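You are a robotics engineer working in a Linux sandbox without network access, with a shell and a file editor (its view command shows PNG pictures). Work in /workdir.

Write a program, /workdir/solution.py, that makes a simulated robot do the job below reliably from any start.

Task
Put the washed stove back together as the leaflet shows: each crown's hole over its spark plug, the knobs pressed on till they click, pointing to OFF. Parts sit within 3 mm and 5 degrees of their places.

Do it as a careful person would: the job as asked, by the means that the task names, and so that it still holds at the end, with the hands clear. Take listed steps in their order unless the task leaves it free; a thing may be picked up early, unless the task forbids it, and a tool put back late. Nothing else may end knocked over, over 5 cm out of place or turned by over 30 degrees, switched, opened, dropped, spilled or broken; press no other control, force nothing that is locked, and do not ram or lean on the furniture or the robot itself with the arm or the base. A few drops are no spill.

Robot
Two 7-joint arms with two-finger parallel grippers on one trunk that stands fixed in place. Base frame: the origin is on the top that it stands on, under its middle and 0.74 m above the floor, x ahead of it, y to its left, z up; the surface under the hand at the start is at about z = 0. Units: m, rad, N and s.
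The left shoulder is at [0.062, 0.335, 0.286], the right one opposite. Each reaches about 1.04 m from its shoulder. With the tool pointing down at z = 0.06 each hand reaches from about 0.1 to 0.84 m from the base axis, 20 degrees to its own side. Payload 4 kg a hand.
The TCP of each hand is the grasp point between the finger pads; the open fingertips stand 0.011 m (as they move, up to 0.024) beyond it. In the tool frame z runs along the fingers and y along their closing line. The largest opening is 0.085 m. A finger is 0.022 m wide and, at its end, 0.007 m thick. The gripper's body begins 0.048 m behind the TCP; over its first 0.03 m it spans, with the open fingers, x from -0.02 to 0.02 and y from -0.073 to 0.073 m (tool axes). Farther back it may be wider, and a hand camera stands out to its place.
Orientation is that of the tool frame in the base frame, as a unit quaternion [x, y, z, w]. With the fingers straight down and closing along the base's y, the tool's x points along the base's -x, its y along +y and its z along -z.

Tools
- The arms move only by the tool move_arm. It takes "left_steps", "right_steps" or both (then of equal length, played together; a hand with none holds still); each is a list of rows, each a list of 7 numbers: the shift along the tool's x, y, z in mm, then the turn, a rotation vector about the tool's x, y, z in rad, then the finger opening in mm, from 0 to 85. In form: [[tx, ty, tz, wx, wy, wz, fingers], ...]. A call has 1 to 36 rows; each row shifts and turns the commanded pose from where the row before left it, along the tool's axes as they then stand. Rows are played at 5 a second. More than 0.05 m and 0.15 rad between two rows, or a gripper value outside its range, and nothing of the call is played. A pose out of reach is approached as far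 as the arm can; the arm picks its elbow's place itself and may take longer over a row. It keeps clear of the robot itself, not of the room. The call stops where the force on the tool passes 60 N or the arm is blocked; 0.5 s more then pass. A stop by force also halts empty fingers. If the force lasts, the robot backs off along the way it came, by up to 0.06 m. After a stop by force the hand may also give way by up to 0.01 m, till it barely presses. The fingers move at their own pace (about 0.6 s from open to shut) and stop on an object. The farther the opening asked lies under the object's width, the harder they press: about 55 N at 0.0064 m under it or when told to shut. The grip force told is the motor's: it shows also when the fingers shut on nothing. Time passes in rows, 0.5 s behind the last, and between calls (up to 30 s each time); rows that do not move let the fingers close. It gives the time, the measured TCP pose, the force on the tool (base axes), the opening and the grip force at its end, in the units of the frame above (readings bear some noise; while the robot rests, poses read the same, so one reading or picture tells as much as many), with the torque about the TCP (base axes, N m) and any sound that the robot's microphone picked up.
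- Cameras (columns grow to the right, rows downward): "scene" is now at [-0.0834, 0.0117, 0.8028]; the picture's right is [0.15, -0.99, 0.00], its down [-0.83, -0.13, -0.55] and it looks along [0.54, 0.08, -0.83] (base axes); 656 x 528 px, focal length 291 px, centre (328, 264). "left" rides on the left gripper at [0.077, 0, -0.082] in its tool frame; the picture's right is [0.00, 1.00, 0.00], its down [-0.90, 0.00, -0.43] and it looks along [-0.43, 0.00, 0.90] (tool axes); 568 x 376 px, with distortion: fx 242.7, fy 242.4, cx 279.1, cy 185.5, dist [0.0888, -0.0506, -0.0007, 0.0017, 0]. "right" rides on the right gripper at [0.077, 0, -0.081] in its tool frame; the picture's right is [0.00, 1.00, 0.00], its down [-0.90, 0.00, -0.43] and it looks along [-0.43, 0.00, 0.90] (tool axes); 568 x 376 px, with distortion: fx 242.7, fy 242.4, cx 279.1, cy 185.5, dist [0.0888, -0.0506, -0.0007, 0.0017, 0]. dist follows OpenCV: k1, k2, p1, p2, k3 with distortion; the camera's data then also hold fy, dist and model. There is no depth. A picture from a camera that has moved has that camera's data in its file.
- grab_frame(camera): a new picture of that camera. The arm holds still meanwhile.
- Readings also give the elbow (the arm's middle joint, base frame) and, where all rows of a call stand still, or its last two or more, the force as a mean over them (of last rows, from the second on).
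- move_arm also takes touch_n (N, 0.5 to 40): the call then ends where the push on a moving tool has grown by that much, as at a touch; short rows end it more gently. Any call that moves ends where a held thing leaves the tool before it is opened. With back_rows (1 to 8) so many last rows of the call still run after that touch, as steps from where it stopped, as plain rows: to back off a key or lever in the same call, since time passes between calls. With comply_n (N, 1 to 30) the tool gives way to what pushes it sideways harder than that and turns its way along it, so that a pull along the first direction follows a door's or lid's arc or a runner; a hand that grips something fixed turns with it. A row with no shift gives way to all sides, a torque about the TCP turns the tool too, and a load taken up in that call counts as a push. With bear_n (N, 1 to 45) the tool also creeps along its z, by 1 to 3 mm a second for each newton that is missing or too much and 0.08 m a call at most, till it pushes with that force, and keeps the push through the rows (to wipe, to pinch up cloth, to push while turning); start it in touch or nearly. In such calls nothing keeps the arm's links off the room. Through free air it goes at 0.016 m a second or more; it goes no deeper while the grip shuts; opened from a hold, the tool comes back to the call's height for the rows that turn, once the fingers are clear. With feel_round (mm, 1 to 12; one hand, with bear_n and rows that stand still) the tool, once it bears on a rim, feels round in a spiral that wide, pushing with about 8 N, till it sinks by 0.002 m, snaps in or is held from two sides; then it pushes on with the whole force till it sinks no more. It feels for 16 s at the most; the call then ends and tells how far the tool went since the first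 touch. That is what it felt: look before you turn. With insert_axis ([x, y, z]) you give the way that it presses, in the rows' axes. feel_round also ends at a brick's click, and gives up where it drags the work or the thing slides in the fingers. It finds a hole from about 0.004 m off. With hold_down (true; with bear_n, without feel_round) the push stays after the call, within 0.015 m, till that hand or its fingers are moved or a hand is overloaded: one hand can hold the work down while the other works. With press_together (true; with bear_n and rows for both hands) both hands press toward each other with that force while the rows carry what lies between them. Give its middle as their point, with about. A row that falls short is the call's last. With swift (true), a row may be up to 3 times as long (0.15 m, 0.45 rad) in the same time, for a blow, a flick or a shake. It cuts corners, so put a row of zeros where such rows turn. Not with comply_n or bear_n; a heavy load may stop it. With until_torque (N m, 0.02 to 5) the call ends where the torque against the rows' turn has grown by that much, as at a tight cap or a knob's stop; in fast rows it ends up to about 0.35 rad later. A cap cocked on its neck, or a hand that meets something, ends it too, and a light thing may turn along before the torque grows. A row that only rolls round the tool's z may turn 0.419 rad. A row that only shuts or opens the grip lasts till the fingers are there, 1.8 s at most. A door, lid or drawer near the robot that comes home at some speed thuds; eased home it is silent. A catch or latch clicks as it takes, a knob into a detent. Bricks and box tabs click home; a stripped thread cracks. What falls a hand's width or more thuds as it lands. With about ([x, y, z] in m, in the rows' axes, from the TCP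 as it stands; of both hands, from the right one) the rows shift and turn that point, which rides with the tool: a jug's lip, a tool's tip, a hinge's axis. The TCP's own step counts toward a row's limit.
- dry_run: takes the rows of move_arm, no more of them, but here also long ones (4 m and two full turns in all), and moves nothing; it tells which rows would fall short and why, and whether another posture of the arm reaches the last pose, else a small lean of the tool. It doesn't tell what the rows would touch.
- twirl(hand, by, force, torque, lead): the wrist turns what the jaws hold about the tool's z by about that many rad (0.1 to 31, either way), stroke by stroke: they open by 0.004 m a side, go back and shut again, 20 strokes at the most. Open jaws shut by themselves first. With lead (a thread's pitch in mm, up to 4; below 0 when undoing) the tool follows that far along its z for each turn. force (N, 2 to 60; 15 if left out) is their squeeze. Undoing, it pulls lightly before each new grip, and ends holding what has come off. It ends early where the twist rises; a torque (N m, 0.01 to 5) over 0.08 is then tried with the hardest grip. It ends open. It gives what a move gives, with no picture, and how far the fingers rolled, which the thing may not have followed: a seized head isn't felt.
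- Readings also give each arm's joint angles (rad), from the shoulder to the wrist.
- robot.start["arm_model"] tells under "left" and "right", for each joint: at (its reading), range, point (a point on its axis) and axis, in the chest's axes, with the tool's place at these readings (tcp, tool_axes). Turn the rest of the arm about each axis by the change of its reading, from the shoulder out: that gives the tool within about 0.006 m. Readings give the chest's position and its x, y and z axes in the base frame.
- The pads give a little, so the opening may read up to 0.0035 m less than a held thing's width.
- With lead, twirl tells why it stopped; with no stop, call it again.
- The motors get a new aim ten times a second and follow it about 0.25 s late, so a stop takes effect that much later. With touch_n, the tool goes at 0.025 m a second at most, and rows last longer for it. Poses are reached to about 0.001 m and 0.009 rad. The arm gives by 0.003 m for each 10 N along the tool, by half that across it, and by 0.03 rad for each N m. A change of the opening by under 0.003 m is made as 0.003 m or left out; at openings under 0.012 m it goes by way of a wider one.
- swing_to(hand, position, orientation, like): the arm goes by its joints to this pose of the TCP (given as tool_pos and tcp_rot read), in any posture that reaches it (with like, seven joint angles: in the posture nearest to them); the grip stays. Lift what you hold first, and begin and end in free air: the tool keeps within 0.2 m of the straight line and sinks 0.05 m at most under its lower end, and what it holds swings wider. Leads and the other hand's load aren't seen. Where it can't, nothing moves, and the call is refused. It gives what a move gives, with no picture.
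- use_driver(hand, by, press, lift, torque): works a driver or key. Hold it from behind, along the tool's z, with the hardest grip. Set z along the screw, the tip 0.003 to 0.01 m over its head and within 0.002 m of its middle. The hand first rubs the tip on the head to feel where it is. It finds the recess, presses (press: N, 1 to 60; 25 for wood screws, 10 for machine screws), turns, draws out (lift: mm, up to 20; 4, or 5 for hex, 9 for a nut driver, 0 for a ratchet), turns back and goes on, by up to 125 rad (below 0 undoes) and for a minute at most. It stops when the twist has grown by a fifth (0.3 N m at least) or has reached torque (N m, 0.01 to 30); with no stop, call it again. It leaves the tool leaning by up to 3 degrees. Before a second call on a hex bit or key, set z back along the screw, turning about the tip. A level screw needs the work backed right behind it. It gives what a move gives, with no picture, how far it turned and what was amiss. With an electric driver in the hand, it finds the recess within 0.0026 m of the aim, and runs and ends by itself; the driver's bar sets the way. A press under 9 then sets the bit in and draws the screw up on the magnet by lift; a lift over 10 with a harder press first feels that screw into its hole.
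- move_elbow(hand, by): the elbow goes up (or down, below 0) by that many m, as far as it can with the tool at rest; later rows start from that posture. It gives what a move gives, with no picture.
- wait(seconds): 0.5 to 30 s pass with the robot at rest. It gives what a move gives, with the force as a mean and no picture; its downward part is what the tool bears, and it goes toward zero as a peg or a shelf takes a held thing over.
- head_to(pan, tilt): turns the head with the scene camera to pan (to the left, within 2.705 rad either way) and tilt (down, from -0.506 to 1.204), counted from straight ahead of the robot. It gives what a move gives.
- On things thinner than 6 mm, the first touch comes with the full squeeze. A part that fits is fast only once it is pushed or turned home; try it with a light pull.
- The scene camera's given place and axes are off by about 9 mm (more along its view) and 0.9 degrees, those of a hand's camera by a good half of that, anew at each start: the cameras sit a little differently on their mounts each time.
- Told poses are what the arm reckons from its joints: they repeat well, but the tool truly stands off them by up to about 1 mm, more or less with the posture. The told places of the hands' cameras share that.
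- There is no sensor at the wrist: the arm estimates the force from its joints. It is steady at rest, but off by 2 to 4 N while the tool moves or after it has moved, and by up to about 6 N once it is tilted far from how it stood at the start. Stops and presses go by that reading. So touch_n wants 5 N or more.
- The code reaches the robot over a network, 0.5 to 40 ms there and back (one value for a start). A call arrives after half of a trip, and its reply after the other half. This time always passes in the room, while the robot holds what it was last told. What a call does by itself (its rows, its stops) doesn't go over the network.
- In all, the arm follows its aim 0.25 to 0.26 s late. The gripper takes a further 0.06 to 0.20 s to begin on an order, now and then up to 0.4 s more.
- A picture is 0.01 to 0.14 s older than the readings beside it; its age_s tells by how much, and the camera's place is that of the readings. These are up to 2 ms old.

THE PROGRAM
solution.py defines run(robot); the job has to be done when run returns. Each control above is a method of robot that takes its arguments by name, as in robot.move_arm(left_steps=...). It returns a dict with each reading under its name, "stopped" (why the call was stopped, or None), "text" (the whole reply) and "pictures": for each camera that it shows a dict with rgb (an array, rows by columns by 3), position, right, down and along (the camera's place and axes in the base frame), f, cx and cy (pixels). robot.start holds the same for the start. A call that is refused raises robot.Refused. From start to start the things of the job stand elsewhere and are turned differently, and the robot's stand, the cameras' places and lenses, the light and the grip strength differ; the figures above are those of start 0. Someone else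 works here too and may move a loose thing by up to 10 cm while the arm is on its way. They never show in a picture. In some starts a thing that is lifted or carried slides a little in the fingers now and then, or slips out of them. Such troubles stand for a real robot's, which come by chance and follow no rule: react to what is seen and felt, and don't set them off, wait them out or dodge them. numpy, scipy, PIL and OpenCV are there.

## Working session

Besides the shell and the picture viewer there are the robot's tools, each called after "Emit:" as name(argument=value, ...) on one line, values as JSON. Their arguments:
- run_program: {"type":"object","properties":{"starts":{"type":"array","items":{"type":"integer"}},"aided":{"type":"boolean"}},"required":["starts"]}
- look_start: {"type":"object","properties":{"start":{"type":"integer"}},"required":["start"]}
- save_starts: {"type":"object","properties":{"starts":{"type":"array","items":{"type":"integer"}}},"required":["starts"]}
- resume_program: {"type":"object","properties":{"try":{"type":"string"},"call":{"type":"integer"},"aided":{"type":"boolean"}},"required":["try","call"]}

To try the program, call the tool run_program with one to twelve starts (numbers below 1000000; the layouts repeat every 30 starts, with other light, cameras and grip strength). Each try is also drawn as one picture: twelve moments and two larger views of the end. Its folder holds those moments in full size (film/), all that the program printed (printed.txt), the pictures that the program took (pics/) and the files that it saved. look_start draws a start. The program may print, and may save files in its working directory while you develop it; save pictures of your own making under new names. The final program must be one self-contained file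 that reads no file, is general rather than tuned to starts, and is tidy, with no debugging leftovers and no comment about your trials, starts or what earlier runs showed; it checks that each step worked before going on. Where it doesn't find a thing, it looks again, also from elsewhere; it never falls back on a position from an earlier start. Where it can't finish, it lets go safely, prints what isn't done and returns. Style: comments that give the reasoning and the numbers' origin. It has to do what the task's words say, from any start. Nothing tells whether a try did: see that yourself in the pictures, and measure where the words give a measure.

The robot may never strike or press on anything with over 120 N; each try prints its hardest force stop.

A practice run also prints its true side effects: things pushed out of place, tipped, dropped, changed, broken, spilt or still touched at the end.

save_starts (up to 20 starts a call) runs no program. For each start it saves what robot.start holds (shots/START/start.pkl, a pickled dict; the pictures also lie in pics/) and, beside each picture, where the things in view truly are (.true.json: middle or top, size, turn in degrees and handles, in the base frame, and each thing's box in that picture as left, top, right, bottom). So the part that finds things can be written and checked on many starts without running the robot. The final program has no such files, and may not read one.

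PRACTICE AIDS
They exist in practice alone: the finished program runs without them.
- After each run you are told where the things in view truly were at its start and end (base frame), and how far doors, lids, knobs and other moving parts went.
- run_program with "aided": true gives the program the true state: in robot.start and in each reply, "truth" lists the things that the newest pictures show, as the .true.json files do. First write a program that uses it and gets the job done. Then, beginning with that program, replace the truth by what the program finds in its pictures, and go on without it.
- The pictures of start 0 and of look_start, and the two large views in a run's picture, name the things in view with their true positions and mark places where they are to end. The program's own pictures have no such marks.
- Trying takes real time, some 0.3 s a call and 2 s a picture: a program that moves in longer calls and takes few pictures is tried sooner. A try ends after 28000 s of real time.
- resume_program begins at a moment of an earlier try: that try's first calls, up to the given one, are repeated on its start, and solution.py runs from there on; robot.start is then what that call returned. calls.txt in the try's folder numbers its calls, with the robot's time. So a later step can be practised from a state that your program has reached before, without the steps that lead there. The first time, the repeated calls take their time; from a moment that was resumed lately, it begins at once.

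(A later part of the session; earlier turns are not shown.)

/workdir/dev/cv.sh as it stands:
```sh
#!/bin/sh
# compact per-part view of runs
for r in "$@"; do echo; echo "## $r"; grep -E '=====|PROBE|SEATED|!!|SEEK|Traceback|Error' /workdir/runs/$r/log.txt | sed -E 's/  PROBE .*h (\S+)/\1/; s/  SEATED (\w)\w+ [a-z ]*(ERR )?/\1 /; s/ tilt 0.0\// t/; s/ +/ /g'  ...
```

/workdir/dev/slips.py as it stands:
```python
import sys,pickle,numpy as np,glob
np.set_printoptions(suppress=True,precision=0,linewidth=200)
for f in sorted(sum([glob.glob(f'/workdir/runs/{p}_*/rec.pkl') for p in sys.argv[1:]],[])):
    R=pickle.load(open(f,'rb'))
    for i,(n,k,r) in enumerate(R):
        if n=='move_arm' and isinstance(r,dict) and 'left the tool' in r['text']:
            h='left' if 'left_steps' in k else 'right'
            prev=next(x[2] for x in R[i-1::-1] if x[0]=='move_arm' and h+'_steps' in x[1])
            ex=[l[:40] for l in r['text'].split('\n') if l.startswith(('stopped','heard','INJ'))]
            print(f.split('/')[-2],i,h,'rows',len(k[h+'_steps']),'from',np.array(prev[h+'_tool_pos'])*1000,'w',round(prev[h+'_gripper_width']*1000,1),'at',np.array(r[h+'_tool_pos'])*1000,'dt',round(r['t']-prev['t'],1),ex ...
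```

Emit:
run_program(starts=[41,60,91,93,94,96,70,73,77,78,80,82], aided=true)

```text
start 41: the program ran to its end; ended at 489 s after 276 calls; force stops 0; side effects: none; picture: runs/020_start41/film.png
truly, at the start (base frame, m): table stove middle [0.35, 0.091, 0.045], turned -89.0 degrees; stove ring middle [0.296, 0.533, 0.019], turned -89.0 degrees; large stove crown middle [0.354, 0.402, 0.027], turned -14.0 degrees; centre stove cap middle [0.534, 0.386, 0.018], turned -89.0 degrees; large trivet middle [0.52, 0.587, 0.035], turned -82.0 degrees; small stove crown middle [0.365, -0.19, 0.019], turned -110.0 degrees; small stove cap middle [0.275, -0.19, 0.018], turned -90.0 degrees; small trivet middle [0.485, -0.2, 0.037], turned -105.0 degrees; medium stove crown middle [0.365, -0.275, 0.02], turned 60.0 degrees; medium stove cap middle [0.275, -0.28, 0.018], turned -90.0 degrees; medium trivet middle [0.521, -0.37, 0.035], turned 153.0 degrees; stove knob middle [0.259, 0.391, 0.022], turned -64.0 degrees; stove knob middle [0.399, -0.389, 0.022], turned 25.0 degrees; stove knob middle [0.24, -0.394, 0.022], turned -12.0 degrees; stove leaflet middle [0.624, 0.09, 0.133], turned -88.0 degrees; teal trivet board middle [0.385, -0.27, 0.009], turned -90.0 degrees
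truly, at the end (base frame, m): table stove middle [0.35, 0.091, 0.045], turned -89.0 degrees; stove ring middle [0.379, 0.213, 0.099], turned -148.0 degrees; large stove crown middle [0.38, 0.213, 0.092], turned -48.0 degrees; centre stove cap middle [0.38, 0.212, 0.112], turned -177.0 degrees; large trivet middle [0.38, 0.212, 0.095], turned -179.0 degrees; small stove crown middle [0.383, 0.079, 0.084], turned 42.0 degrees; small stove cap middle [0.383, 0.08, 0.096], turned -104.0 degrees; small trivet middle [0.383, 0.08, 0.095], turned -88.0 degrees; medium stove cap middle [0.385, -0.041, 0.098], turned -59.0 degrees; medium trivet middle [0.386, -0.04, 0.095], turned -178.0 degrees; stove knob middle [0.251, 0.209, 0.082], turned -89.0 degrees; stove knob middle [0.255, 0.077, 0.082], turned -89.0 degrees; stove knob middle [0.257, -0.044, 0.082], turned -89.0 degrees; yellow t-shirt middle [0.174, -0.6, 0.022], its own corners (two of the hem, then the upper outer ends) [[0.224, -0.576, 0.003], [0.169, -0.606, 0.002], [0.141, -0.538, 0.001], [0.217, -0.715, 0.001]], the middle of its top edge [0.128, -0.635, 0.002], 22% lying open; teal burner board middle [0.398, 0.469, 0.009], turned -89.0 degrees; towel middle [0.179, 0.796, 0.024], its own corners [[0.228, 0.734, 0.02], [0.117, 0.678, 0.004], [0.186, 0.742, 0.064], [0.291, 0.967, 0.001]], 24% lying open
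small trivet: it slipped out of the fingers
medium trivet: it slipped out of the fingers
the stove is put together

start 60: the program ran to its end; ended at 491 s after 271 calls; force stops 0; side effects: none; picture: runs/020_start60/film.png
truly, at the start (base frame, m): table stove middle [0.365, 0.093, 0.045], turned -89.0 degrees; stove ring middle [0.288, 0.546, 0.019], turned -94.0 degrees; large stove crown middle [0.334, 0.411, 0.027], turned -19.0 degrees; centre stove cap middle [0.512, 0.38, 0.018], turned -94.0 degrees; large trivet middle [0.512, 0.583, 0.035], turned -42.0 degrees; small stove crown middle [0.342, -0.175, 0.019], turned 62.0 degrees; small stove cap middle [0.267, -0.195, 0.018], turned -94.0 degrees; small trivet middle [0.476, -0.219, 0.037], turned -109.0 degrees; medium stove crown middle [0.333, -0.296, 0.02], turned -97.0 degrees; medium stove cap middle [0.261, -0.285, 0.018], turned -94.0 degrees; medium trivet middle [0.464, -0.348, 0.037], turned -74.0 degrees; stove knob middle [0.159, 0.369, 0.014], turned 164.0 degrees; stove knob middle [0.342, -0.404, 0.022], turned -67.0 degrees; stove knob middle [0.257, -0.398, 0.022], turned -178.0 degrees; teal trivet board middle [0.371, -0.282, 0.009], turned -94.0 degrees; stove leaflet middle [0.625, 0.097, 0.133], turned -89.0 degrees
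truly, at the end (base frame, m): table stove middle [0.365, 0.093, 0.045], turned -89.0 degrees; stove ring middle [0.395, 0.214, 0.099], turned -152.0 degrees; large stove crown middle [0.395, 0.214, 0.092], turned -50.0 degrees; centre stove cap middle [0.396, 0.213, 0.112], turned -93.0 degrees; large trivet middle [0.395, 0.214, 0.095], turned -89.0 degrees; small stove crown middle [0.397, 0.082, 0.084], turned 41.0 degrees; small stove cap middle [0.398, 0.083, 0.096], turned -94.0 degrees; small trivet middle [0.398, 0.082, 0.095], turned -89.0 degrees; medium stove crown middle [0.399, -0.039, 0.085], turned -19.0 degrees; medium stove cap middle [0.398, -0.04, 0.098], turned -63.0 degrees; medium trivet middle [0.399, -0.04, 0.095], turned 1.0 degrees; stove knob middle [0.271, -0.042, 0.082], turned -89.0 degrees; stove knob middle [0.267, 0.211, 0.082], turned -89.0 degrees; stove knob middle [0.269, 0.079, 0.082], turned -88.0 degrees; yellow t-shirt middle [0.173, -0.6, 0.022], its own corners (two of the hem, then the upper outer ends) [[0.224, -0.577, 0.003], [0.169, -0.606, 0.002], [0.141, -0.538, 0.001], [0.217, -0.715, 0.001]], the middle of its top edge [0.128, -0.635, 0.002], 22% lying open; teal burner board middle [0.383, 0.474, 0.009], turned -94.0 degrees
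ring: it slipped out of the fingers
the stove is put together

start 91: the program ran to its end; ended at 460 s after 257 calls; force stops 0; side effects: none; picture: runs/020_start91/film.png
truly, at the start (base frame, m): table stove middle [0.377, 0.092, 0.045], turned -89.0 degrees; stove ring middle [0.285, 0.516, 0.019], turned -90.0 degrees; large stove crown middle [0.34, 0.384, 0.027], turned -15.0 degrees; centre stove cap middle [0.52, 0.365, 0.018], turned -90.0 degrees; large trivet middle [0.478, 0.574, 0.037], turned -49.0 degrees; small stove crown middle [0.229, -0.405, 0.011], turned 127.0 degrees; small stove cap middle [0.275, -0.19, 0.018], turned -90.0 degrees; small trivet middle [0.485, -0.2, 0.037], turned -105.0 degrees; medium stove crown middle [0.365, -0.275, 0.02], turned 60.0 degrees; medium stove cap middle [0.275, -0.28, 0.018], turned -90.0 degrees; medium trivet middle [0.492, -0.363, 0.037], turned -104.0 degrees; stove knob middle [0.15, 0.386, 0.014], turned -160.0 degrees; stove knob middle [0.159, -0.236, 0.014], turned -9.0 degrees; stove knob middle [0.341, -0.358, 0.022], turned 5.0 degrees; teal trivet board middle [0.385, -0.27, 0.009], turned -90.0 degrees; stove leaflet middle [0.64, 0.09, 0.133], turned -90.0 degrees
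truly, at the end (base frame, m): table stove middle [0.377, 0.092, 0.045], turned -89.0 degrees; stove ring middle [0.408, 0.214, 0.099], turned -150.0 degrees; large stove crown middle [0.407, 0.213, 0.092], turned -50.0 degrees; centre stove cap middle [0.408, 0.213, 0.112], turned -29.0 degrees; large trivet middle [0.407, 0.213, 0.095], turned -89.0 degrees; small stove crown middle [0.409, 0.08, 0.084], turned 41.0 degrees; small stove cap middle [0.409, 0.081, 0.096], turned -104.0 degrees; small trivet middle [0.409, 0.08, 0.095], turned -89.0 degrees; medium stove cap middle [0.411, -0.04, 0.098], turned -61.0 degrees; medium trivet middle [0.411, -0.041, 0.095], turned -89.0 degrees; stove knob middle [0.279, 0.21, 0.082], turned -89.0 degrees; stove knob middle [0.283, -0.043, 0.082], turned -90.0 degrees; stove knob middle [0.281, 0.078, 0.082], turned -89.0 degrees; yellow t-shirt middle [0.174, -0.6, 0.022], its own corners (two of the hem, then the upper outer ends) [[0.224, -0.576, 0.003], [0.169, -0.606, 0.002], [0.141, -0.538, 0.001], [0.217, -0.715, 0.001]], the middle of its top edge [0.128, -0.635, 0.002], 22% lying open; teal burner board middle [0.385, 0.45, 0.009], turned -90.0 degrees; towel middle [0.179, 0.796, 0.024], its own corners [[0.228, 0.734, 0.02], [0.117, 0.678, 0.004], [0.186, 0.742, 0.064], [0.291, 0.967, 0.001]], 24% lying open
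the stove is put together

start 93: the program ran to its end; ended at 589 s after 318 calls; force stops 0; side effects: none; picture: runs/020_start93/film.png
truly, at the start (base frame, m): table stove middle [0.371, 0.095, 0.045], turned -87.0 degrees; stove ring middle [0.285, 0.516, 0.019], turned -90.0 degrees; large stove crown middle [0.34, 0.384, 0.027], turned -15.0 degrees; centre stove cap middle [0.52, 0.365, 0.018], turned -90.0 degrees; large trivet middle [0.476, 0.587, 0.036], turned -136.0 degrees; small stove crown middle [0.346, -0.178, 0.019], turned -16.0 degrees; small stove cap middle [0.267, -0.189, 0.018], turned -88.0 degrees; small trivet middle [0.478, -0.193, 0.037], turned -103.0 degrees; medium stove crown middle [0.36, -0.271, 0.02], turned 62.0 degrees; medium stove cap middle [0.27, -0.279, 0.018], turned -88.0 degrees; medium trivet middle [0.515, -0.355, 0.036], turned -60.0 degrees; stove knob middle [0.141, 0.375, 0.014], turned -147.0 degrees; stove knob middle [0.381, -0.367, 0.022], turned -102.0 degrees; stove knob middle [0.235, -0.37, 0.022], turned -72.0 degrees; teal trivet board middle [0.38, -0.266, 0.009], turned -88.0 degrees; stove leaflet middle [0.64, 0.096, 0.133], turned -90.0 degrees
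truly, at the end (base frame, m): table stove middle [0.371, 0.095, 0.045], turned -87.0 degrees; stove ring middle [0.398, 0.218, 0.099], turned -148.0 degrees; large stove crown middle [0.398, 0.217, 0.092], turned -48.0 degrees; centre stove cap middle [0.397, 0.216, 0.112], turned 153.0 degrees; large trivet middle [0.398, 0.217, 0.095], turned -177.0 degrees; small stove crown middle [0.404, 0.084, 0.084], turned 43.0 degrees; small stove cap middle [0.404, 0.085, 0.096], turned -85.0 degrees; small trivet middle [0.405, 0.084, 0.095], turned -87.0 degrees; medium stove crown middle [0.41, -0.037, 0.085], turned -17.0 degrees; medium stove cap middle [0.41, -0.036, 0.098], turned -56.0 degrees; medium trivet middle [0.41, -0.036, 0.095], turned 3.0 degrees; stove knob middle [0.269, 0.21, 0.082], turned -87.0 degrees; stove knob middle [0.282, -0.043, 0.082], turned -87.0 degrees; stove knob middle [0.276, 0.078, 0.082], turned -87.0 degrees; yellow t-shirt middle [0.174, -0.6, 0.022], its own corners (two of the hem, then the upper outer ends) [[0.224, -0.576, 0.003], [0.169, -0.606, 0.002], [0.141, -0.538, 0.001], [0.217, -0.715, 0.001]], the middle of its top edge [0.128, -0.635, 0.002], 22% lying open; teal burner board middle [0.385, 0.45, 0.009], turned -90.0 degrees
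small crown: the two looks at it disagree
medium cap: the fingers didn't close on it rightly
small trivet: it slipped out of the fingers
the stove is put together

start 94: the program ran to its end; ended at 452 s after 254 calls; force stops 0; side effects: none; picture: runs/020_start94/film.png
truly, at the start (base frame, m): table stove middle [0.386, 0.08, 0.045], turned -90.0 degrees; stove ring middle [0.296, 0.527, 0.019], turned -92.0 degrees; large stove crown middle [0.346, 0.393, 0.027], turned -17.0 degrees; centre stove cap middle [0.526, 0.368, 0.018], turned -92.0 degrees; large trivet middle [0.552, 0.521, 0.036], turned 11.0 degrees; small stove crown middle [0.379, -0.195, 0.019], turned -81.0 degrees; small stove cap middle [0.273, -0.196, 0.018], turned -88.0 degrees; small trivet middle [0.531, -0.216, 0.037], turned 96.0 degrees; medium stove crown middle [0.375, -0.278, 0.02], turned -164.0 degrees; medium stove cap middle [0.276, -0.286, 0.018], turned -88.0 degrees; medium trivet middle [0.546, -0.344, 0.036], turned -92.0 degrees; stove knob middle [0.152, 0.378, 0.014], turned -3.0 degrees; stove knob middle [0.395, -0.403, 0.02], turned 105.0 degrees; stove knob middle [0.327, -0.379, 0.022], turned -71.0 degrees; teal trivet board middle [0.385, -0.272, 0.009], turned -88.0 degrees; stove leaflet middle [0.644, 0.096, 0.133], turned -91.0 degrees
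truly, at the end (base frame, m): table stove middle [0.386, 0.08, 0.045], turned -90.0 degrees; stove ring middle [0.42, 0.199, 0.099], turned -152.0 degrees; large stove crown middle [0.419, 0.199, 0.092], turned -49.0 degrees; centre stove cap middle [0.418, 0.199, 0.112], turned -108.0 degrees; large trivet middle [0.42, 0.2, 0.095], turned -90.0 degrees; small stove crown middle [0.419, 0.068, 0.084], turned 40.0 degrees; small stove cap middle [0.419, 0.068, 0.096], turned -90.0 degrees; small trivet middle [0.42, 0.067, 0.095], turned 89.0 degrees; medium stove crown middle [0.417, -0.053, 0.085], turned -20.0 degrees; medium stove cap middle [0.416, -0.054, 0.098], turned -50.0 degrees; medium trivet middle [0.418, -0.053, 0.095], turned -90.0 degrees; stove knob middle [0.291, 0.201, 0.082], turned -90.0 degrees; stove knob middle [0.29, 0.069, 0.082], turned -90.0 degrees; stove knob middle [0.289, -0.052, 0.082], turned -90.0 degrees; yellow t-shirt middle [0.173, -0.6, 0.022], its own corners (two of the hem, then the upper outer ends) [[0.224, -0.577, 0.003], [0.169, -0.606, 0.002], [0.141, -0.538, 0.001], [0.217, -0.715, 0.001]], the middle of its top edge [0.128, -0.635, 0.002], 22% lying open; teal burner board middle [0.394, 0.458, 0.009], turned -92.0 degrees
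the stove is put together

start 96: the program ran to its end; ended at 513 s after 281 calls; force stops 0; side effects: none; picture: runs/020_start96/film.png
truly, at the start (base frame, m): table stove middle [0.356, 0.088, 0.045], turned -93.0 degrees; stove ring middle [0.269, 0.519, 0.019], turned -82.0 degrees; large stove crown middle [0.342, 0.396, 0.027], turned -7.0 degrees; centre stove cap middle [0.523, 0.402, 0.018], turned -82.0 degrees; large trivet middle [0.525, 0.574, 0.035], turned -103.0 degrees; small stove crown middle [0.365, -0.19, 0.019], turned -110.0 degrees; small stove cap middle [0.275, -0.19, 0.018], turned -90.0 degrees; small trivet middle [0.485, -0.2, 0.037], turned -105.0 degrees; medium stove crown middle [0.365, -0.275, 0.02], turned 60.0 degrees; medium stove cap middle [0.275, -0.28, 0.018], turned -90.0 degrees; medium trivet middle [0.496, -0.374, 0.037], turned 179.0 degrees; stove knob middle [0.227, 0.364, 0.022], turned -116.0 degrees; stove knob middle [0.376, -0.408, 0.018], turned -132.0 degrees; stove knob middle [0.235, -0.383, 0.022], turned 3.0 degrees; teal trivet board middle [0.385, -0.27, 0.009], turned -90.0 degrees; stove leaflet middle [0.64, 0.09, 0.133], turned -90.0 degrees
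truly, at the end (base frame, m): table stove middle [0.356, 0.088, 0.045], turned -93.0 degrees; stove ring middle [0.394, 0.206, 0.099], turned -145.0 degrees; large stove crown middle [0.395, 0.207, 0.092], turned -52.0 degrees; centre stove cap middle [0.395, 0.206, 0.112], turned -115.0 degrees; large trivet middle [0.394, 0.206, 0.095], turned 177.0 degrees; small stove crown middle [0.387, 0.074, 0.084], turned 36.0 degrees; small stove cap middle [0.386, 0.075, 0.096], turned -78.0 degrees; small trivet middle [0.388, 0.075, 0.095], turned -93.0 degrees; medium stove cap middle [0.382, -0.048, 0.098], turned -58.0 degrees; medium trivet middle [0.381, -0.047, 0.095], turned -93.0 degrees; stove knob middle [0.267, 0.212, 0.082], turned -93.0 degrees; stove knob middle [0.26, 0.081, 0.082], turned -92.0 degrees; stove knob middle [0.254, -0.04, 0.082], turned -93.0 degrees; yellow t-shirt middle [0.173, -0.6, 0.022], its own corners (two of the hem, then the upper outer ends) [[0.224, -0.577, 0.003], [0.169, -0.606, 0.002], [0.141, -0.538, 0.001], [0.217, -0.715, 0.001]], the middle of its top edge [0.128, -0.635, 0.002], 22% lying open; teal burner board middle [0.377, 0.468, 0.009], turned -82.0 degrees; towel middle [0.179, 0.796, 0.024], its own corners [[0.229, 0.734, 0.02], [0.118, 0.678, 0.004], [0.186, 0.742, 0.064], [0.291, 0.967, 0.001]], 24% lying open
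medium trivet: it slipped out of the fingers
the stove is put together

start 70: the program ran to its end; ended at 464 s after 257 calls; force stops 0; side effects: none; picture: runs/020_start70/film.png
truly, at the start (base frame, m): table stove middle [0.32, 0.147, 0.045], turned -89.0 degrees; stove ring middle [0.23, 0.572, 0.019], turned -89.0 degrees; large stove crown middle [0.287, 0.441, 0.027], turned -14.0 degrees; centre stove cap middle [0.468, 0.425, 0.018], turned -89.0 degrees; large trivet middle [0.496, 0.574, 0.036], turned 45.0 degrees; small stove crown middle [0.316, -0.133, 0.019], turned -63.0 degrees; small stove cap middle [0.214, -0.14, 0.018], turned -92.0 degrees; small trivet middle [0.423, -0.158, 0.037], turned -107.0 degrees; medium stove crown middle [0.3, -0.229, 0.02], turned 58.0 degrees; medium stove cap middle [0.21, -0.23, 0.018], turned -92.0 degrees; medium trivet middle [0.45, -0.331, 0.036], turned 54.0 degrees; stove knob middle [0.325, -0.311, 0.022], turned -99.0 degrees; stove knob middle [0.201, -0.299, 0.022], turned 3.0 degrees; stove leaflet middle [0.589, 0.142, 0.133], turned -92.0 degrees; teal trivet board middle [0.321, -0.225, 0.009], turned -92.0 degrees; teal burner board middle [0.331, 0.507, 0.009], turned -89.0 degrees
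truly, at the end (base frame, m): table stove middle [0.32, 0.147, 0.045], turned -89.0 degrees; stove ring middle [0.349, 0.267, 0.099], turned -145.0 degrees; large stove crown middle [0.349, 0.267, 0.092], turned -47.0 degrees; centre stove cap middle [0.349, 0.267, 0.112], turned -178.0 degrees; large trivet middle [0.349, 0.268, 0.095], turned 1.0 degrees; small stove crown middle [0.353, 0.135, 0.084], turned 41.0 degrees; small stove cap middle [0.353, 0.135, 0.096], turned -121.0 degrees; small trivet middle [0.353, 0.137, 0.095], turned -88.0 degrees; medium stove crown middle [0.355, 0.015, 0.085], turned -18.0 degrees; medium stove cap middle [0.355, 0.015, 0.098], turned -77.0 degrees; medium trivet middle [0.356, 0.015, 0.095], turned 91.0 degrees; stove knob middle [0.224, 0.133, 0.082], turned -88.0 degrees; stove knob middle [0.221, 0.265, 0.082], turned -88.0 degrees; stove knob middle [0.228, 0.012, 0.082], turned -89.0 degrees; teal burner board middle [0.331, 0.507, 0.009], turned -89.0 degrees; yellow t-shirt middle [0.123, -0.55, 0.022], its own corners (two of the hem, then the upper outer ends) [[0.174, -0.526, 0.003], [0.119, -0.556, 0.002], [0.091, -0.488, 0.001], [0.167, -0.665, 0.001]], the middle of its top edge [0.078, -0.585, 0.002], 22% lying open
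the stove is put together

start 73: the program ran to its end; ended at 447 s after 251 calls; force stops 0; side effects: none; picture: runs/020_start73/film.png
truly, at the start (base frame, m): table stove middle [0.375, 0.09, 0.045], turned -90.0 degrees; stove ring middle [0.289, 0.536, 0.019], turned -93.0 degrees; large stove crown middle [0.311, 0.39, 0.027], turned 80.0 degrees; centre stove cap middle [0.514, 0.371, 0.018], turned -93.0 degrees; large trivet middle [0.516, 0.493, 0.037], turned -77.0 degrees; small stove crown middle [0.35, -0.159, 0.019], turned -176.0 degrees; small stove cap middle [0.275, -0.19, 0.018], turned -90.0 degrees; small trivet middle [0.485, -0.2, 0.037], turned -105.0 degrees; medium stove crown middle [0.365, -0.275, 0.02], turned 60.0 degrees; medium stove cap middle [0.275, -0.28, 0.018], turned -90.0 degrees; medium trivet middle [0.5, -0.341, 0.037], turned 79.0 degrees; stove knob middle [0.207, 0.398, 0.019], turned -86.0 degrees; stove knob middle [0.355, -0.36, 0.022], turned -125.0 degrees; stove knob middle [0.27, -0.407, 0.018], turned -42.0 degrees; teal trivet board middle [0.385, -0.27, 0.009], turned -90.0 degrees; stove leaflet middle [0.642, 0.097, 0.133], turned -88.0 degrees
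truly, at the end (base frame, m): table stove middle [0.375, 0.09, 0.045], turned -90.0 degrees; stove ring middle [0.408, 0.21, 0.099], turned -154.0 degrees; large stove crown middle [0.407, 0.211, 0.092], turned -51.0 degrees; centre stove cap middle [0.408, 0.21, 0.112], turned -94.0 degrees; large trivet middle [0.408, 0.21, 0.095], turned -180.0 degrees; small stove crown middle [0.407, 0.079, 0.084], turned 40.0 degrees; small stove cap middle [0.408, 0.079, 0.096], turned -98.0 degrees; small trivet middle [0.408, 0.079, 0.095], turned -90.0 degrees; medium stove crown middle [0.407, -0.042, 0.085], turned -20.0 degrees; medium stove cap middle [0.407, -0.043, 0.098], turned -60.0 degrees; medium trivet middle [0.408, -0.043, 0.095], turned 90.0 degrees; stove knob middle [0.279, 0.21, 0.082], turned -90.0 degrees; stove knob middle [0.279, -0.043, 0.082], turned -90.0 degrees; stove knob middle [0.279, 0.078, 0.082], turned -90.0 degrees; yellow t-shirt middle [0.174, -0.6, 0.022], its own corners (two of the hem, then the upper outer ends) [[0.224, -0.576, 0.003], [0.169, -0.606, 0.002], [0.141, -0.538, 0.001], [0.217, -0.715, 0.001]], the middle of its top edge [0.128, -0.635, 0.002], 22% lying open; teal burner board middle [0.385, 0.463, 0.009], turned -93.0 degrees
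the stove is put together

start 77: the program ran to its end; ended at 562 s after 301 calls; force stops 0; side effects: none; picture: runs/020_start77/film.png
truly, at the start (base frame, m): table stove middle [0.275, 0.14, 0.045], turned -90.0 degrees; stove ring middle [0.191, 0.579, 0.019], turned -92.0 degrees; large stove crown middle [0.242, 0.445, 0.027], turned -17.0 degrees; centre stove cap middle [0.421, 0.42, 0.018], turned -92.0 degrees; large trivet middle [0.469, 0.575, 0.035], turned -131.0 degrees; small stove crown middle [0.245, -0.11, 0.019], turned 23.0 degrees; small stove cap middle [0.175, -0.14, 0.018], turned -90.0 degrees; small trivet middle [0.417, -0.15, 0.037], turned 166.0 degrees; medium stove crown middle [0.265, -0.225, 0.02], turned 60.0 degrees; medium stove cap middle [0.175, -0.23, 0.018], turned -90.0 degrees; medium trivet middle [0.414, -0.347, 0.035], turned 7.0 degrees; stove knob middle [0.0, 0.43, 0.014], turned -142.0 degrees; stove knob middle [0.255, -0.31, 0.022], turned -125.0 degrees; stove knob middle [0.147, -0.344, 0.022], turned -85.0 degrees; stove leaflet middle [0.533, 0.15, 0.133], turned -91.0 degrees; teal trivet board middle [0.285, -0.22, 0.009], turned -90.0 degrees
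truly, at the end (base frame, m): table stove middle [0.275, 0.14, 0.045], turned -90.0 degrees; stove ring middle [0.307, 0.26, 0.099], turned 178.0 degrees; large stove crown middle [0.307, 0.261, 0.092], turned -51.0 degrees; centre stove cap middle [0.308, 0.26, 0.112], turned 178.0 degrees; large trivet middle [0.307, 0.26, 0.095], turned 180.0 degrees; small stove crown middle [0.307, 0.129, 0.084], turned 40.0 degrees; small stove cap middle [0.307, 0.129, 0.096], turned -89.0 degrees; small trivet middle [0.308, 0.129, 0.095], turned -180.0 degrees; medium stove cap middle [0.307, 0.007, 0.098], turned -16.0 degrees; medium trivet middle [0.306, 0.007, 0.095], turned 90.0 degrees; stove knob middle [0.179, 0.128, 0.082], turned -90.0 degrees; stove knob middle [0.179, 0.007, 0.082], turned -89.0 degrees; stove knob middle [0.179, 0.26, 0.082], turned -90.0 degrees; teal burner board middle [0.289, 0.51, 0.009], turned -92.0 degrees; yellow t-shirt middle [0.073, -0.55, 0.022], its own corners (two of the hem, then the upper outer ends) [[0.124, -0.527, 0.003], [0.069, -0.556, 0.002], [0.041, -0.488, 0.001], [0.117, -0.665, 0.001]], the middle of its top edge [0.028, -0.585, 0.002], 22% lying open; towel middle [0.079, 0.846, 0.024], its own corners [[0.129, 0.784, 0.02], [0.018, 0.728, 0.004], [0.086, 0.792, 0.064], [0.191, 1.017, 0.001]], 24% lying open
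medium crown: it slipped out of the fingers
medium crown: no grip reaches it
knob: it slipped out of the fingers
the stove is put together

start 78: the program ran to its end; ended at 493 s after 275 calls; force stops 0; side effects: none; picture: runs/020_start78/film.png
truly, at the start (base frame, m): table stove middle [0.325, 0.148, 0.045], turned -91.0 degrees; stove ring middle [0.23, 0.569, 0.019], turned -91.0 degrees; large stove crown middle [0.283, 0.436, 0.027], turned -16.0 degrees; centre stove cap middle [0.463, 0.414, 0.018], turned -91.0 degrees; large trivet middle [0.412, 0.542, 0.037], turned -81.0 degrees; small stove crown middle [0.333, -0.16, 0.019], turned -178.0 degrees; small stove cap middle [0.213, -0.156, 0.018], turned -91.0 degrees; small trivet middle [0.443, -0.159, 0.037], turned 83.0 degrees; medium stove crown middle [0.328, -0.249, 0.02], turned -76.0 degrees; medium stove cap middle [0.211, -0.246, 0.018], turned -91.0 degrees; medium trivet middle [0.465, -0.353, 0.035], turned -97.0 degrees; stove knob middle [0.028, 0.42, 0.014], turned -105.0 degrees; stove knob middle [0.289, -0.328, 0.022], turned -126.0 degrees; stove knob middle [0.17, -0.345, 0.022], turned 116.0 degrees; teal trivet board middle [0.321, -0.239, 0.009], turned -91.0 degrees; stove leaflet middle [0.594, 0.128, 0.133], turned -90.0 degrees
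truly, at the end (base frame, m): table stove middle [0.325, 0.148, 0.045], turned -91.0 degrees; stove ring middle [0.359, 0.267, 0.099], turned -152.0 degrees; large stove crown middle [0.36, 0.267, 0.092], turned -50.0 degrees; centre stove cap middle [0.36, 0.267, 0.112], turned 162.0 degrees; large trivet middle [0.361, 0.267, 0.095], turned 179.0 degrees; small stove crown middle [0.358, 0.136, 0.084], turned 38.0 degrees; small stove cap middle [0.358, 0.137, 0.096], turned -32.0 degrees; small trivet middle [0.357, 0.135, 0.095], turned 88.0 degrees; medium stove crown middle [0.354, 0.015, 0.085], turned -21.0 degrees; medium stove cap middle [0.353, 0.014, 0.098], turned -78.0 degrees; medium trivet middle [0.354, 0.014, 0.095], turned -91.0 degrees; stove knob middle [0.229, 0.139, 0.082], turned -91.0 degrees; stove knob middle [0.226, 0.018, 0.082], turned -91.0 degrees; stove knob middle [0.232, 0.271, 0.082], turned -92.0 degrees; teal burner board middle [0.329, 0.502, 0.009], turned -91.0 degrees; yellow t-shirt middle [0.123, -0.55, 0.022], its own corners (two of the hem, then the upper outer ends) [[0.174, -0.526, 0.003], [0.119, -0.556, 0.002], [0.091, -0.488, 0.001], [0.167, -0.665, 0.001]], the middle of its top edge [0.078, -0.585, 0.002], 22% lying open
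the stove is put together

start 80: the program ran to its end; ended at 484 s after 272 calls; force stops 0; side effects: none; picture: runs/020_start80/film.png
truly, at the start (base frame, m): table stove middle [0.324, 0.189, 0.045], turned -87.0 degrees; stove ring middle [0.253, 0.624, 0.019], turned -90.0 degrees; large stove crown middle [0.307, 0.491, 0.027], turned -15.0 degrees; centre stove cap middle [0.487, 0.471, 0.018], turned -90.0 degrees; large trivet middle [0.49, 0.63, 0.036], turned -138.0 degrees; small stove crown middle [0.329, -0.068, 0.019], turned 83.0 degrees; small stove cap middle [0.225, -0.09, 0.018], turned -90.0 degrees; small trivet middle [0.435, -0.1, 0.037], turned -105.0 degrees; medium stove crown middle [0.315, -0.175, 0.02], turned 60.0 degrees; medium stove cap middle [0.225, -0.18, 0.018], turned -90.0 degrees; medium trivet middle [0.432, -0.23, 0.037], turned -70.0 degrees; stove knob middle [0.218, -0.254, 0.022], turned 69.0 degrees; stove knob middle [0.16, -0.211, 0.019], turned -89.0 degrees; stove leaflet middle [0.59, 0.19, 0.133], turned -90.0 degrees; teal trivet board middle [0.335, -0.17, 0.009], turned -90.0 degrees; teal burner board middle [0.353, 0.557, 0.009], turned -90.0 degrees
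truly, at the end (base frame, m): table stove middle [0.324, 0.189, 0.045], turned -87.0 degrees; stove ring middle [0.348, 0.31, 0.099], turned -147.0 degrees; large stove crown middle [0.349, 0.31, 0.092], turned -47.0 degrees; centre stove cap middle [0.349, 0.311, 0.112], turned 168.0 degrees; large trivet middle [0.349, 0.311, 0.095], turned -177.0 degrees; small stove crown middle [0.356, 0.179, 0.084], turned 43.0 degrees; small stove cap middle [0.357, 0.18, 0.096], turned -87.0 degrees; small trivet middle [0.357, 0.18, 0.095], turned -87.0 degrees; medium stove cap middle [0.363, 0.057, 0.098], turned -88.0 degrees; medium trivet middle [0.363, 0.058, 0.095], turned 3.0 degrees; stove knob middle [0.235, 0.051, 0.082], turned -87.0 degrees; stove knob middle [0.222, 0.304, 0.082], turned -86.0 degrees; stove knob middle [0.228, 0.172, 0.082], turned -87.0 degrees; teal burner board middle [0.353, 0.557, 0.009], turned -90.0 degrees; yellow t-shirt middle [0.123, -0.5, 0.022], its own corners (two of the hem, then the upper outer ends) [[0.174, -0.476, 0.003], [0.119, -0.506, 0.002], [0.091, -0.438, 0.001], [0.167, -0.615, 0.001]], the middle of its top edge [0.078, -0.535, 0.002], 22% lying open; towel middle [0.129, 0.896, 0.024], its own corners [[0.178, 0.834, 0.02], [0.067, 0.778, 0.004], [0.136, 0.842, 0.064], [0.241, 1.067, 0.001]], 24% lying open
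the stove is put together

start 82: the program ran to its end; ended at 504 s after 274 calls; force stops 0; side effects: none; picture: runs/020_start82/film.png
truly, at the start (base frame, m): table stove middle [0.284, 0.085, 0.045], turned -89.0 degrees; stove ring middle [0.185, 0.516, 0.019], turned -90.0 degrees; large stove crown middle [0.24, 0.384, 0.027], turned -15.0 degrees; centre stove cap middle [0.42, 0.365, 0.018], turned -90.0 degrees; large trivet middle [0.462, 0.527, 0.035], turned -15.0 degrees; small stove crown middle [0.263, -0.178, 0.019], turned 32.0 degrees; small stove cap middle [0.175, -0.19, 0.018], turned -90.0 degrees; small trivet middle [0.385, -0.2, 0.037], turned -105.0 degrees; medium stove crown middle [0.265, -0.275, 0.02], turned 60.0 degrees; medium stove cap middle [0.175, -0.28, 0.018], turned -90.0 degrees; medium trivet middle [0.442, -0.383, 0.034], turned 75.0 degrees; stove knob middle [0.145, 0.375, 0.022], turned -65.0 degrees; stove knob middle [0.266, -0.406, 0.019], turned -10.0 degrees; stove leaflet middle [0.54, 0.09, 0.133], turned -90.0 degrees; teal trivet board middle [0.285, -0.27, 0.009], turned -90.0 degrees
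truly, at the end (base frame, m): table stove middle [0.284, 0.085, 0.045], turned -89.0 degrees; stove ring middle [0.315, 0.204, 0.099], turned -165.0 degrees; large stove crown middle [0.314, 0.205, 0.092], turned -50.0 degrees; centre stove cap middle [0.315, 0.205, 0.112], turned 165.0 degrees; large trivet middle [0.315, 0.206, 0.095], turned -89.0 degrees; small stove crown middle [0.316, 0.073, 0.084], turned 41.0 degrees; small stove cap middle [0.317, 0.074, 0.096], turned -89.0 degrees; small trivet middle [0.317, 0.073, 0.095], turned -89.0 degrees; medium stove crown middle [0.318, -0.047, 0.085], turned -19.0 degrees; medium stove cap middle [0.318, -0.048, 0.098], turned 180.0 degrees; medium trivet middle [0.318, -0.048, 0.095], turned 90.0 degrees; stove knob middle [0.188, 0.072, 0.082], turned -89.0 degrees; stove knob middle [0.187, 0.204, 0.082], turned -89.0 degrees; stove knob middle [0.19, -0.049, 0.082], turned -89.0 degrees; teal burner board middle [0.285, 0.45, 0.009], turned -90.0 degrees; yellow t-shirt middle [0.074, -0.6, 0.022], its own corners (two of the hem, then the upper outer ends) [[0.124, -0.577, 0.003], [0.069, -0.606, 0.002], [0.041, -0.538, 0.001], [0.117, -0.715, 0.001]], the middle of its top edge [0.028, -0.635, 0.002], 22% lying open
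the stove is put together
```

```bash
cd /workdir; W=230 sh dev/cv.sh 020_start93 020_start77; ls runs/020_start93; python3 dev/slips.py 020 2>&1 | tail -15
```

```text
## 020_start93

 small crown t65.5 !! small crown: the two looks at it disagree 
 small crown t79.4  SEEK small crown [ 345.7 -178.4 7.9] -> [('[327.0 -202.3 6.5 h0.1 t3.6]', np.float64(0.8), 'ERR [-1.6 0.2 -1.7] dh 16.1 tilt 3.6/0')] TRUE [ 329. -203. 19.] h-16.0 t0 -0.87 T [-0.1 0.6 -1. ] dh -0.1 t0 
 medium crown t123.1 -0.88 T [-0.6 0.6 -1. ] dh -0.4 t0 
 large crown t147.7 7.38 7.78 7.78 7.68 7.58 7.48 7.38 7.68 7.88 7.48 8.78 7.88 7.58 7.68 1.54 T [-0.8 0.5 -0.8] dh -0.1 t0 
 ring t210.9 2.07 0.67 T [-0.8 -1.5 -0.1] dh -0.0 t0 
 centre cap t234.1 1.91 -0.39 T [ 0.2 0.5 -0.4] dh 0.0 t0 
 small cap t261.4 1.61 -0.29 T [-0.2 -0.5 -1.2] dh -0.0 t0 
 medium cap t288.3 !! medium cap: the fingers didn't close on it rightly 
 medium cap t303.1  SEEK medium cap [ 272.3 -275. 18.7] -> [('[269.2 -279.3 15.6 h0.3 t1.6]', np.float64(0.87), 'ERR [-0.9 -0.3 0.9] dh 0.0 tilt 1.6/0')] TRUE [ 270. -279. 18.] h-88.0 t0 2.43 0.53 T [-0.6 -0.4 -0.8] dh -0.0 t0 
 small trivet t341.6 !! small trivet: it slipped out of the fingers 
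 small trivet t353.1  SEEK small trivet [ 475.8 -192.8 0. ] -> [('[469.9 -196.2 6.6 h31.8 t0.0]', np.float64(0.87), 'ERR [-1.1 -0.2 -1.4] dh -0.2 t0')] TRUE [ 471. -196. 37.] h-58.0 t0 0.20 T [-1.2 0.5 -1.1] dh -0.4 t0 
 medium trivet t388.2 0.51 T [-0.6 -0.4 -1.1] dh -0.4 t0 
 large trivet t411.0 0.13 T [-0.8 -0.5 -1.1] dh -0.1 t0 
 knob t435.9 
 knob t455.4  SEEK knob [340.9 384.2 11.7] -> [('[233.3 -368.6 7.1 h18.1 t0.6]', np.float64(0.95), 'ERR [-1.8 1.3 -1.5] dh 0.1 tilt 0.6/0'), ('[380.5 -366.1 7.8 h-12.2 t0.0]', np.float64(0.93), 'ERR [-0.5 0.9 -0.8] dh -0.2 t0'), (
 knob t504.3 0.81 T [-0.5 0.8 -0.9] dh -0.4 t0 
 knob t532.0 -0.72 T [-0.1 0.6 -0.9] dh -0.4 t0 
 AUDIT t558.0 T [ 0.9 0.5 -0.9] dh -0.4 t0 T [-0.2 -0.6 -1.1] dh -0.4 t0 T [ 0.8 0.4 -0.4] dh -0.0 t0 T [-0.8 -1.5 -0.1] dh -0.0 t0 T [ 0. 0.2 -0.9] dh -0.1 t0 T [-1.1 0.6 -1.1] dh -0.1 t0 T [-0.1 -0.4 -1.2] dh -0.0 t0 T [ 0.1 0.4

## 020_start77

 small crown t64.6 -0.44 T [ 0.3 -0.9 -1. ] dh 0.1 t0 
 medium crown t85.4 !! medium crown: it slipped out of the fingers  SEEK medium crown [ 300.4 -102.6 0. ] -> [('[226.5 -67.0 19.5 h-17.8 t71.8]', np.float64(0.76), 'ERR [-71.4 52.8 3.2] dh -46.8 tilt 71.8/0')] TRUE [ 298. -131. 20
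 AUDIT t105.7 T [ 0.3 -0.9 -1. ] dh 0.1 t0 
 medium crown t110.7 !! medium crown: no grip reaches it 
 medium crown t110.7  SEEK medium crown [ 300.4 -102.6 0. ] -> [('[297.0 -128.3 6.4 h-0.0 t6.9]', np.float64(0.76), 'ERR [-1.2 1.2 -1.9] dh -29.0 tilt 6.9/0')] TRUE [ 298. -131. 20.] h29.0 t0 -1.16 T [ 0.2 1. -1. ] dh -0.1 t0 
 large crown t148.8 1.66 T [-0.6 -0. -0.8] dh -0.1 t0 
 ring t171.0 1.80 0.10 T [ 0.4 -0. -0.1] dh -0.0 t0 
 centre cap t195.3 1.33 -0.37 T [-0.6 -0. -0.4] dh -0.0 t0 
 small cap t220.1 1.47 -0.33 T [ 0.3 -0.9 -1.2] dh 0.0 t0 
 medium cap t248.0 2.81 0.91 T [ 0.2 -0. -0.8] dh -0.0 t0 
 small trivet t282.9 0.18 T [-0.7 -0.9 -1.1] dh 0.1 t0 
 medium trivet t309.8 0.72 T [ 1.6 0.1 -1.1] dh 0.1 t0 
 large trivet t332.8 -0.36 T [ 0.4 -0. -1.1] dh -0.1 t0 
 knob t360.9 
 knob t389.8 0.43 T [ 0.3 0.1 -0.9] dh -0.1 t0 
 knob t413.1 !! knob: it slipped out of the fingers 
 knob t433.7  SEEK knob [ 278.8 -168.9 0. ] -> [('[145.2 -345.2 7.4 h3.3 t0.3]', np.float64(0.93), 'ERR [-1.8 -1.1 -1.2] dh -1.7 tilt 0.3/0'), ('[282.9 -204.7 7.5 h-21.9 t0.1]', np.float64(0.9), 'ERR [-1.2 0.3 -1.1] dh 0.1 tilt 0.
 knob t474.5 
 knob t493.9  SEEK knob [ 255.1 -309.1 10.7] -> [('[256.0 -308.5 8.3 h27.8 t0.3]', np.float64(0.87), 'ERR [-1. 0.6 -0.3] dh -1.2 tilt 0.3/0')] TRUE [179. 128. 82.] h0.0 t0 -0.39 T [ 0. -0.2 -0.9] dh 0.1 t0 
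 AUDIT t538.9 T [ 0.4 0.1 -0.9] dh -0.1 t0 T [ 0.4 -0. -1.1] dh -0.1 t0 T [-0.6 -0. -0.4] dh -0.0 t0 T [ 0.4 -0. -0.1] dh -0.0 t0 T [ 0.3 0.1 -0.9] dh -0.1 t0 T [-0.7 -1. -1.1] dh -0.1 t0 T [ 0.3 -1. -1.2] dh -0.0 t0 T [ 0.2 0.1 -
calls.txt
film
film.png
log.txt
looks.pkl
pics
printed.txt
rec.pkl
solution.py
020_start41 154 right rows 20 from [ 455. -217.   74.] w 6.7 at [ 456. -217.  167.] dt 1.2 ['stopped in row 5 (right hand): the held ']
020_start41 182 right rows 22 from [ 486. -385.   73.] w 6.7 at [ 487. -386.  151.] dt 1.1 ['stopped in row 4 (right hand): the held ']
020_start60 87 left rows 23 from [310. 510.  41.] w 21.1 at [310. 509. 102.] dt 0.9 ['stopped in row 3 (left hand): the held t']
020_start77 58 right rows 21 from [ 264. -224.   37.] w 54.7 at [ 300. -103.  134.] dt 3.0 ['heard: thud', 'stopped in row 13 (right hand): the held']
020_start77 237 right rows 24 from [ 256. -311.   44.] w 12.9 at [ 280. -170.  135.] dt 2.9 ['stopped in row 13 (right hand): the held']
020_start93 189 right rows 20 from [ 447. -211.   73.] w 6.7 at [ 447. -211.  139.] dt 1.1 ['stopped in row 4 (right hand): the held ']
020_start96 171 right rows 23 from [ 468. -346.   74.] w 6.7 at [ 460. -269.  195.] dt 2.3 ['stopped in row 10 (right hand): the held']
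```

```bash
cd /workdir; grep -n -B14 -A10 "didn't close" runs/020_start93/log.txt | cut -c1-250
```

```text
258-  SEATED True small cap ERR [-0.2 -0.5 -1.2] dh -0.0 tilt 0.0/0
259-===== medium cap t288.3
260-  PLAN medium cap 396 c1.8 right pitch 8 w60 roll 6->6 goal [409.0 -37.1 94.3 h47.6 t0.1] 
261-#154 move_arm r t291.1 n9  [ 247.2 -200.   105.1] F [0.4, 1.6, 0.5] w 85.1 q [29, 21, -12, 131, 10, 43, -18] ["right joints allow a turn about the tool's z of: [4.712, -4.887]"]
262-#155 pic right
263-  LOOSE knob [233, -371, 7] 0.97; knob [380, -370, 6] 0.93; medium trivet [512, -355, 5] 0.93 t7; large trivet [476, 585, 5] 0.91; small trivet [477, -193, 6] 0.88; knob [137, 373, -4] 0.82; *medium cap [272, -275, 19] 0.79 t6
264-  MEASURE medium cap 1 [273.1 -274.4 19.6 h-3.3 t7.1] s0.78 n48 ERR [3.4 4.8 4.8] dh -0.0 tilt 7.1/0 from (0.7 0.6 0.9 | 1.4 1.8 -0.4)
265-  PLAN medium cap 210 c1.3 right pitch 0 w60 roll -5->7 goal [409.0 -37.1 94.3 h47.6 t0.1] 
266-#157 move_arm r t293.4 n4  [ 279.8 -270.4   74.2] F [0.2, -0.4, 0.8] w 74.5 q [11, 22, -6, 138, 6, 27, -10] ["right joints allow a turn about the tool's z of: [4.712, -4.887]"]
267-#158 pic right
268-  MEASURE medium cap 2 [270.5 -279.4 16.6 h11.8 t0.0] s0.57 n96 ERR [ 0.5 -0.4  1.8] dh 0.0 tilt 0.0/0 from (-2.5 -5.0 -3.0 | 2.6 -6.6 0.1)
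269-#159 move_arm r t298.6 n12 {'touch_n': 10} [ 272.  -278.5   54. ] F [0.5, -0.4, 0.0] w 74.5 q [-36, 61, -86, 145, 75, 65, -92] ['right hand out of reach, approached as far as the arm can: row 9 (row 9: joint 4 at its end (1 is at the shoulder); s
270-#160 move_arm r t300.3 n2  [ 272.  -278.5   53.9] F [0.5, -0.4, 0.0] w 0.0 q [-36, 61, -86, 145, 75, 65, -92] ["right joints allow a turn about the tool's z of: [1.92, -4.887]"]
271-#161 move_arm r t301.8 n2  [ 272.  -278.5   53.9] F [0.4, -0.4, 0.0] w 73.9 q [-36, 61, -86, 145, 75, 65, -92] ["right joints allow a turn about the tool's z of: [1.92, -4.887]"]
272:!! medium cap: the fingers didn't close on it rightly
273-#162 move_arm r t303.1 n4  [ 272.  -279.1  114.3] F [-1.3, -0.4, 0.3] w 73.9 q [-43, 55, -99, 140, 60, 69, -82] ["right joints allow a turn about the tool's z of: [2.967, -5.061]"]
274-===== medium cap t303.1
275-#163 move_elbo r t306.5 n0 {'by': np.float64(0.168)} [ 272.8 -278.7  114.2] F [0.3, 0.8, 0.0] w 73.9 q [-19, 13, -36, 141, 15, 30, -19] 
276-#164 move_arm r t309.4 n12  [ 284.6 -318.7  191.4] F [-0.7, -0.6, -0.3] w 85.1 q [-22, -1, -24, 132, -1, 49, -75] ["right joints allow a turn about the tool's z of: [1.745, -4.363]"]
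277-#165 pic right
278-  LOOSE *medium cap [269, -280, 17] 0.94; medium trivet [512, -355, 5] 0.93 t7; large trivet [476, 585, 5] 0.91; *small trivet [479, -191, 5] 0.91; *knob [380, -367, 6] 0.88; *knob [234, -370, 9] 0.88; knob [137, 373, -4] 0.82
279-#166 move_arm r t315.0 n24  [ 265.  -247.8  153.7] F [-1.4, -0.7, 0.6] w 85.1 q [-17, 5, -41, 137, 6, 40, 77] ["right joints allow a turn about the tool's z of: [4.538, -3.491]"]
280-#167 pic right
281-  LOOSE *medium cap [269, -279, 16] 0.96; *small trivet [479, -194, 6] 0.95; medium trivet [512, -355, 5] 0.93 t7; *knob [380, -369, 7] 0.92; large trivet [476, 585, 5] 0.91; *knob [234, -372, 7] 0.90; knob [137, 373, -4] 0.82
282-  SEEK medium cap [ 272.3 -275.    18.7] -> [('[269.2 -279.3 15.6 h0.3 t1.6]', np.float64(0.87), 'ERR [-0.9 -0.3  0.9] dh 0.0 tilt 1.6/0')] TRUE [ 270. -279.   18.] h-88.0 t0
```

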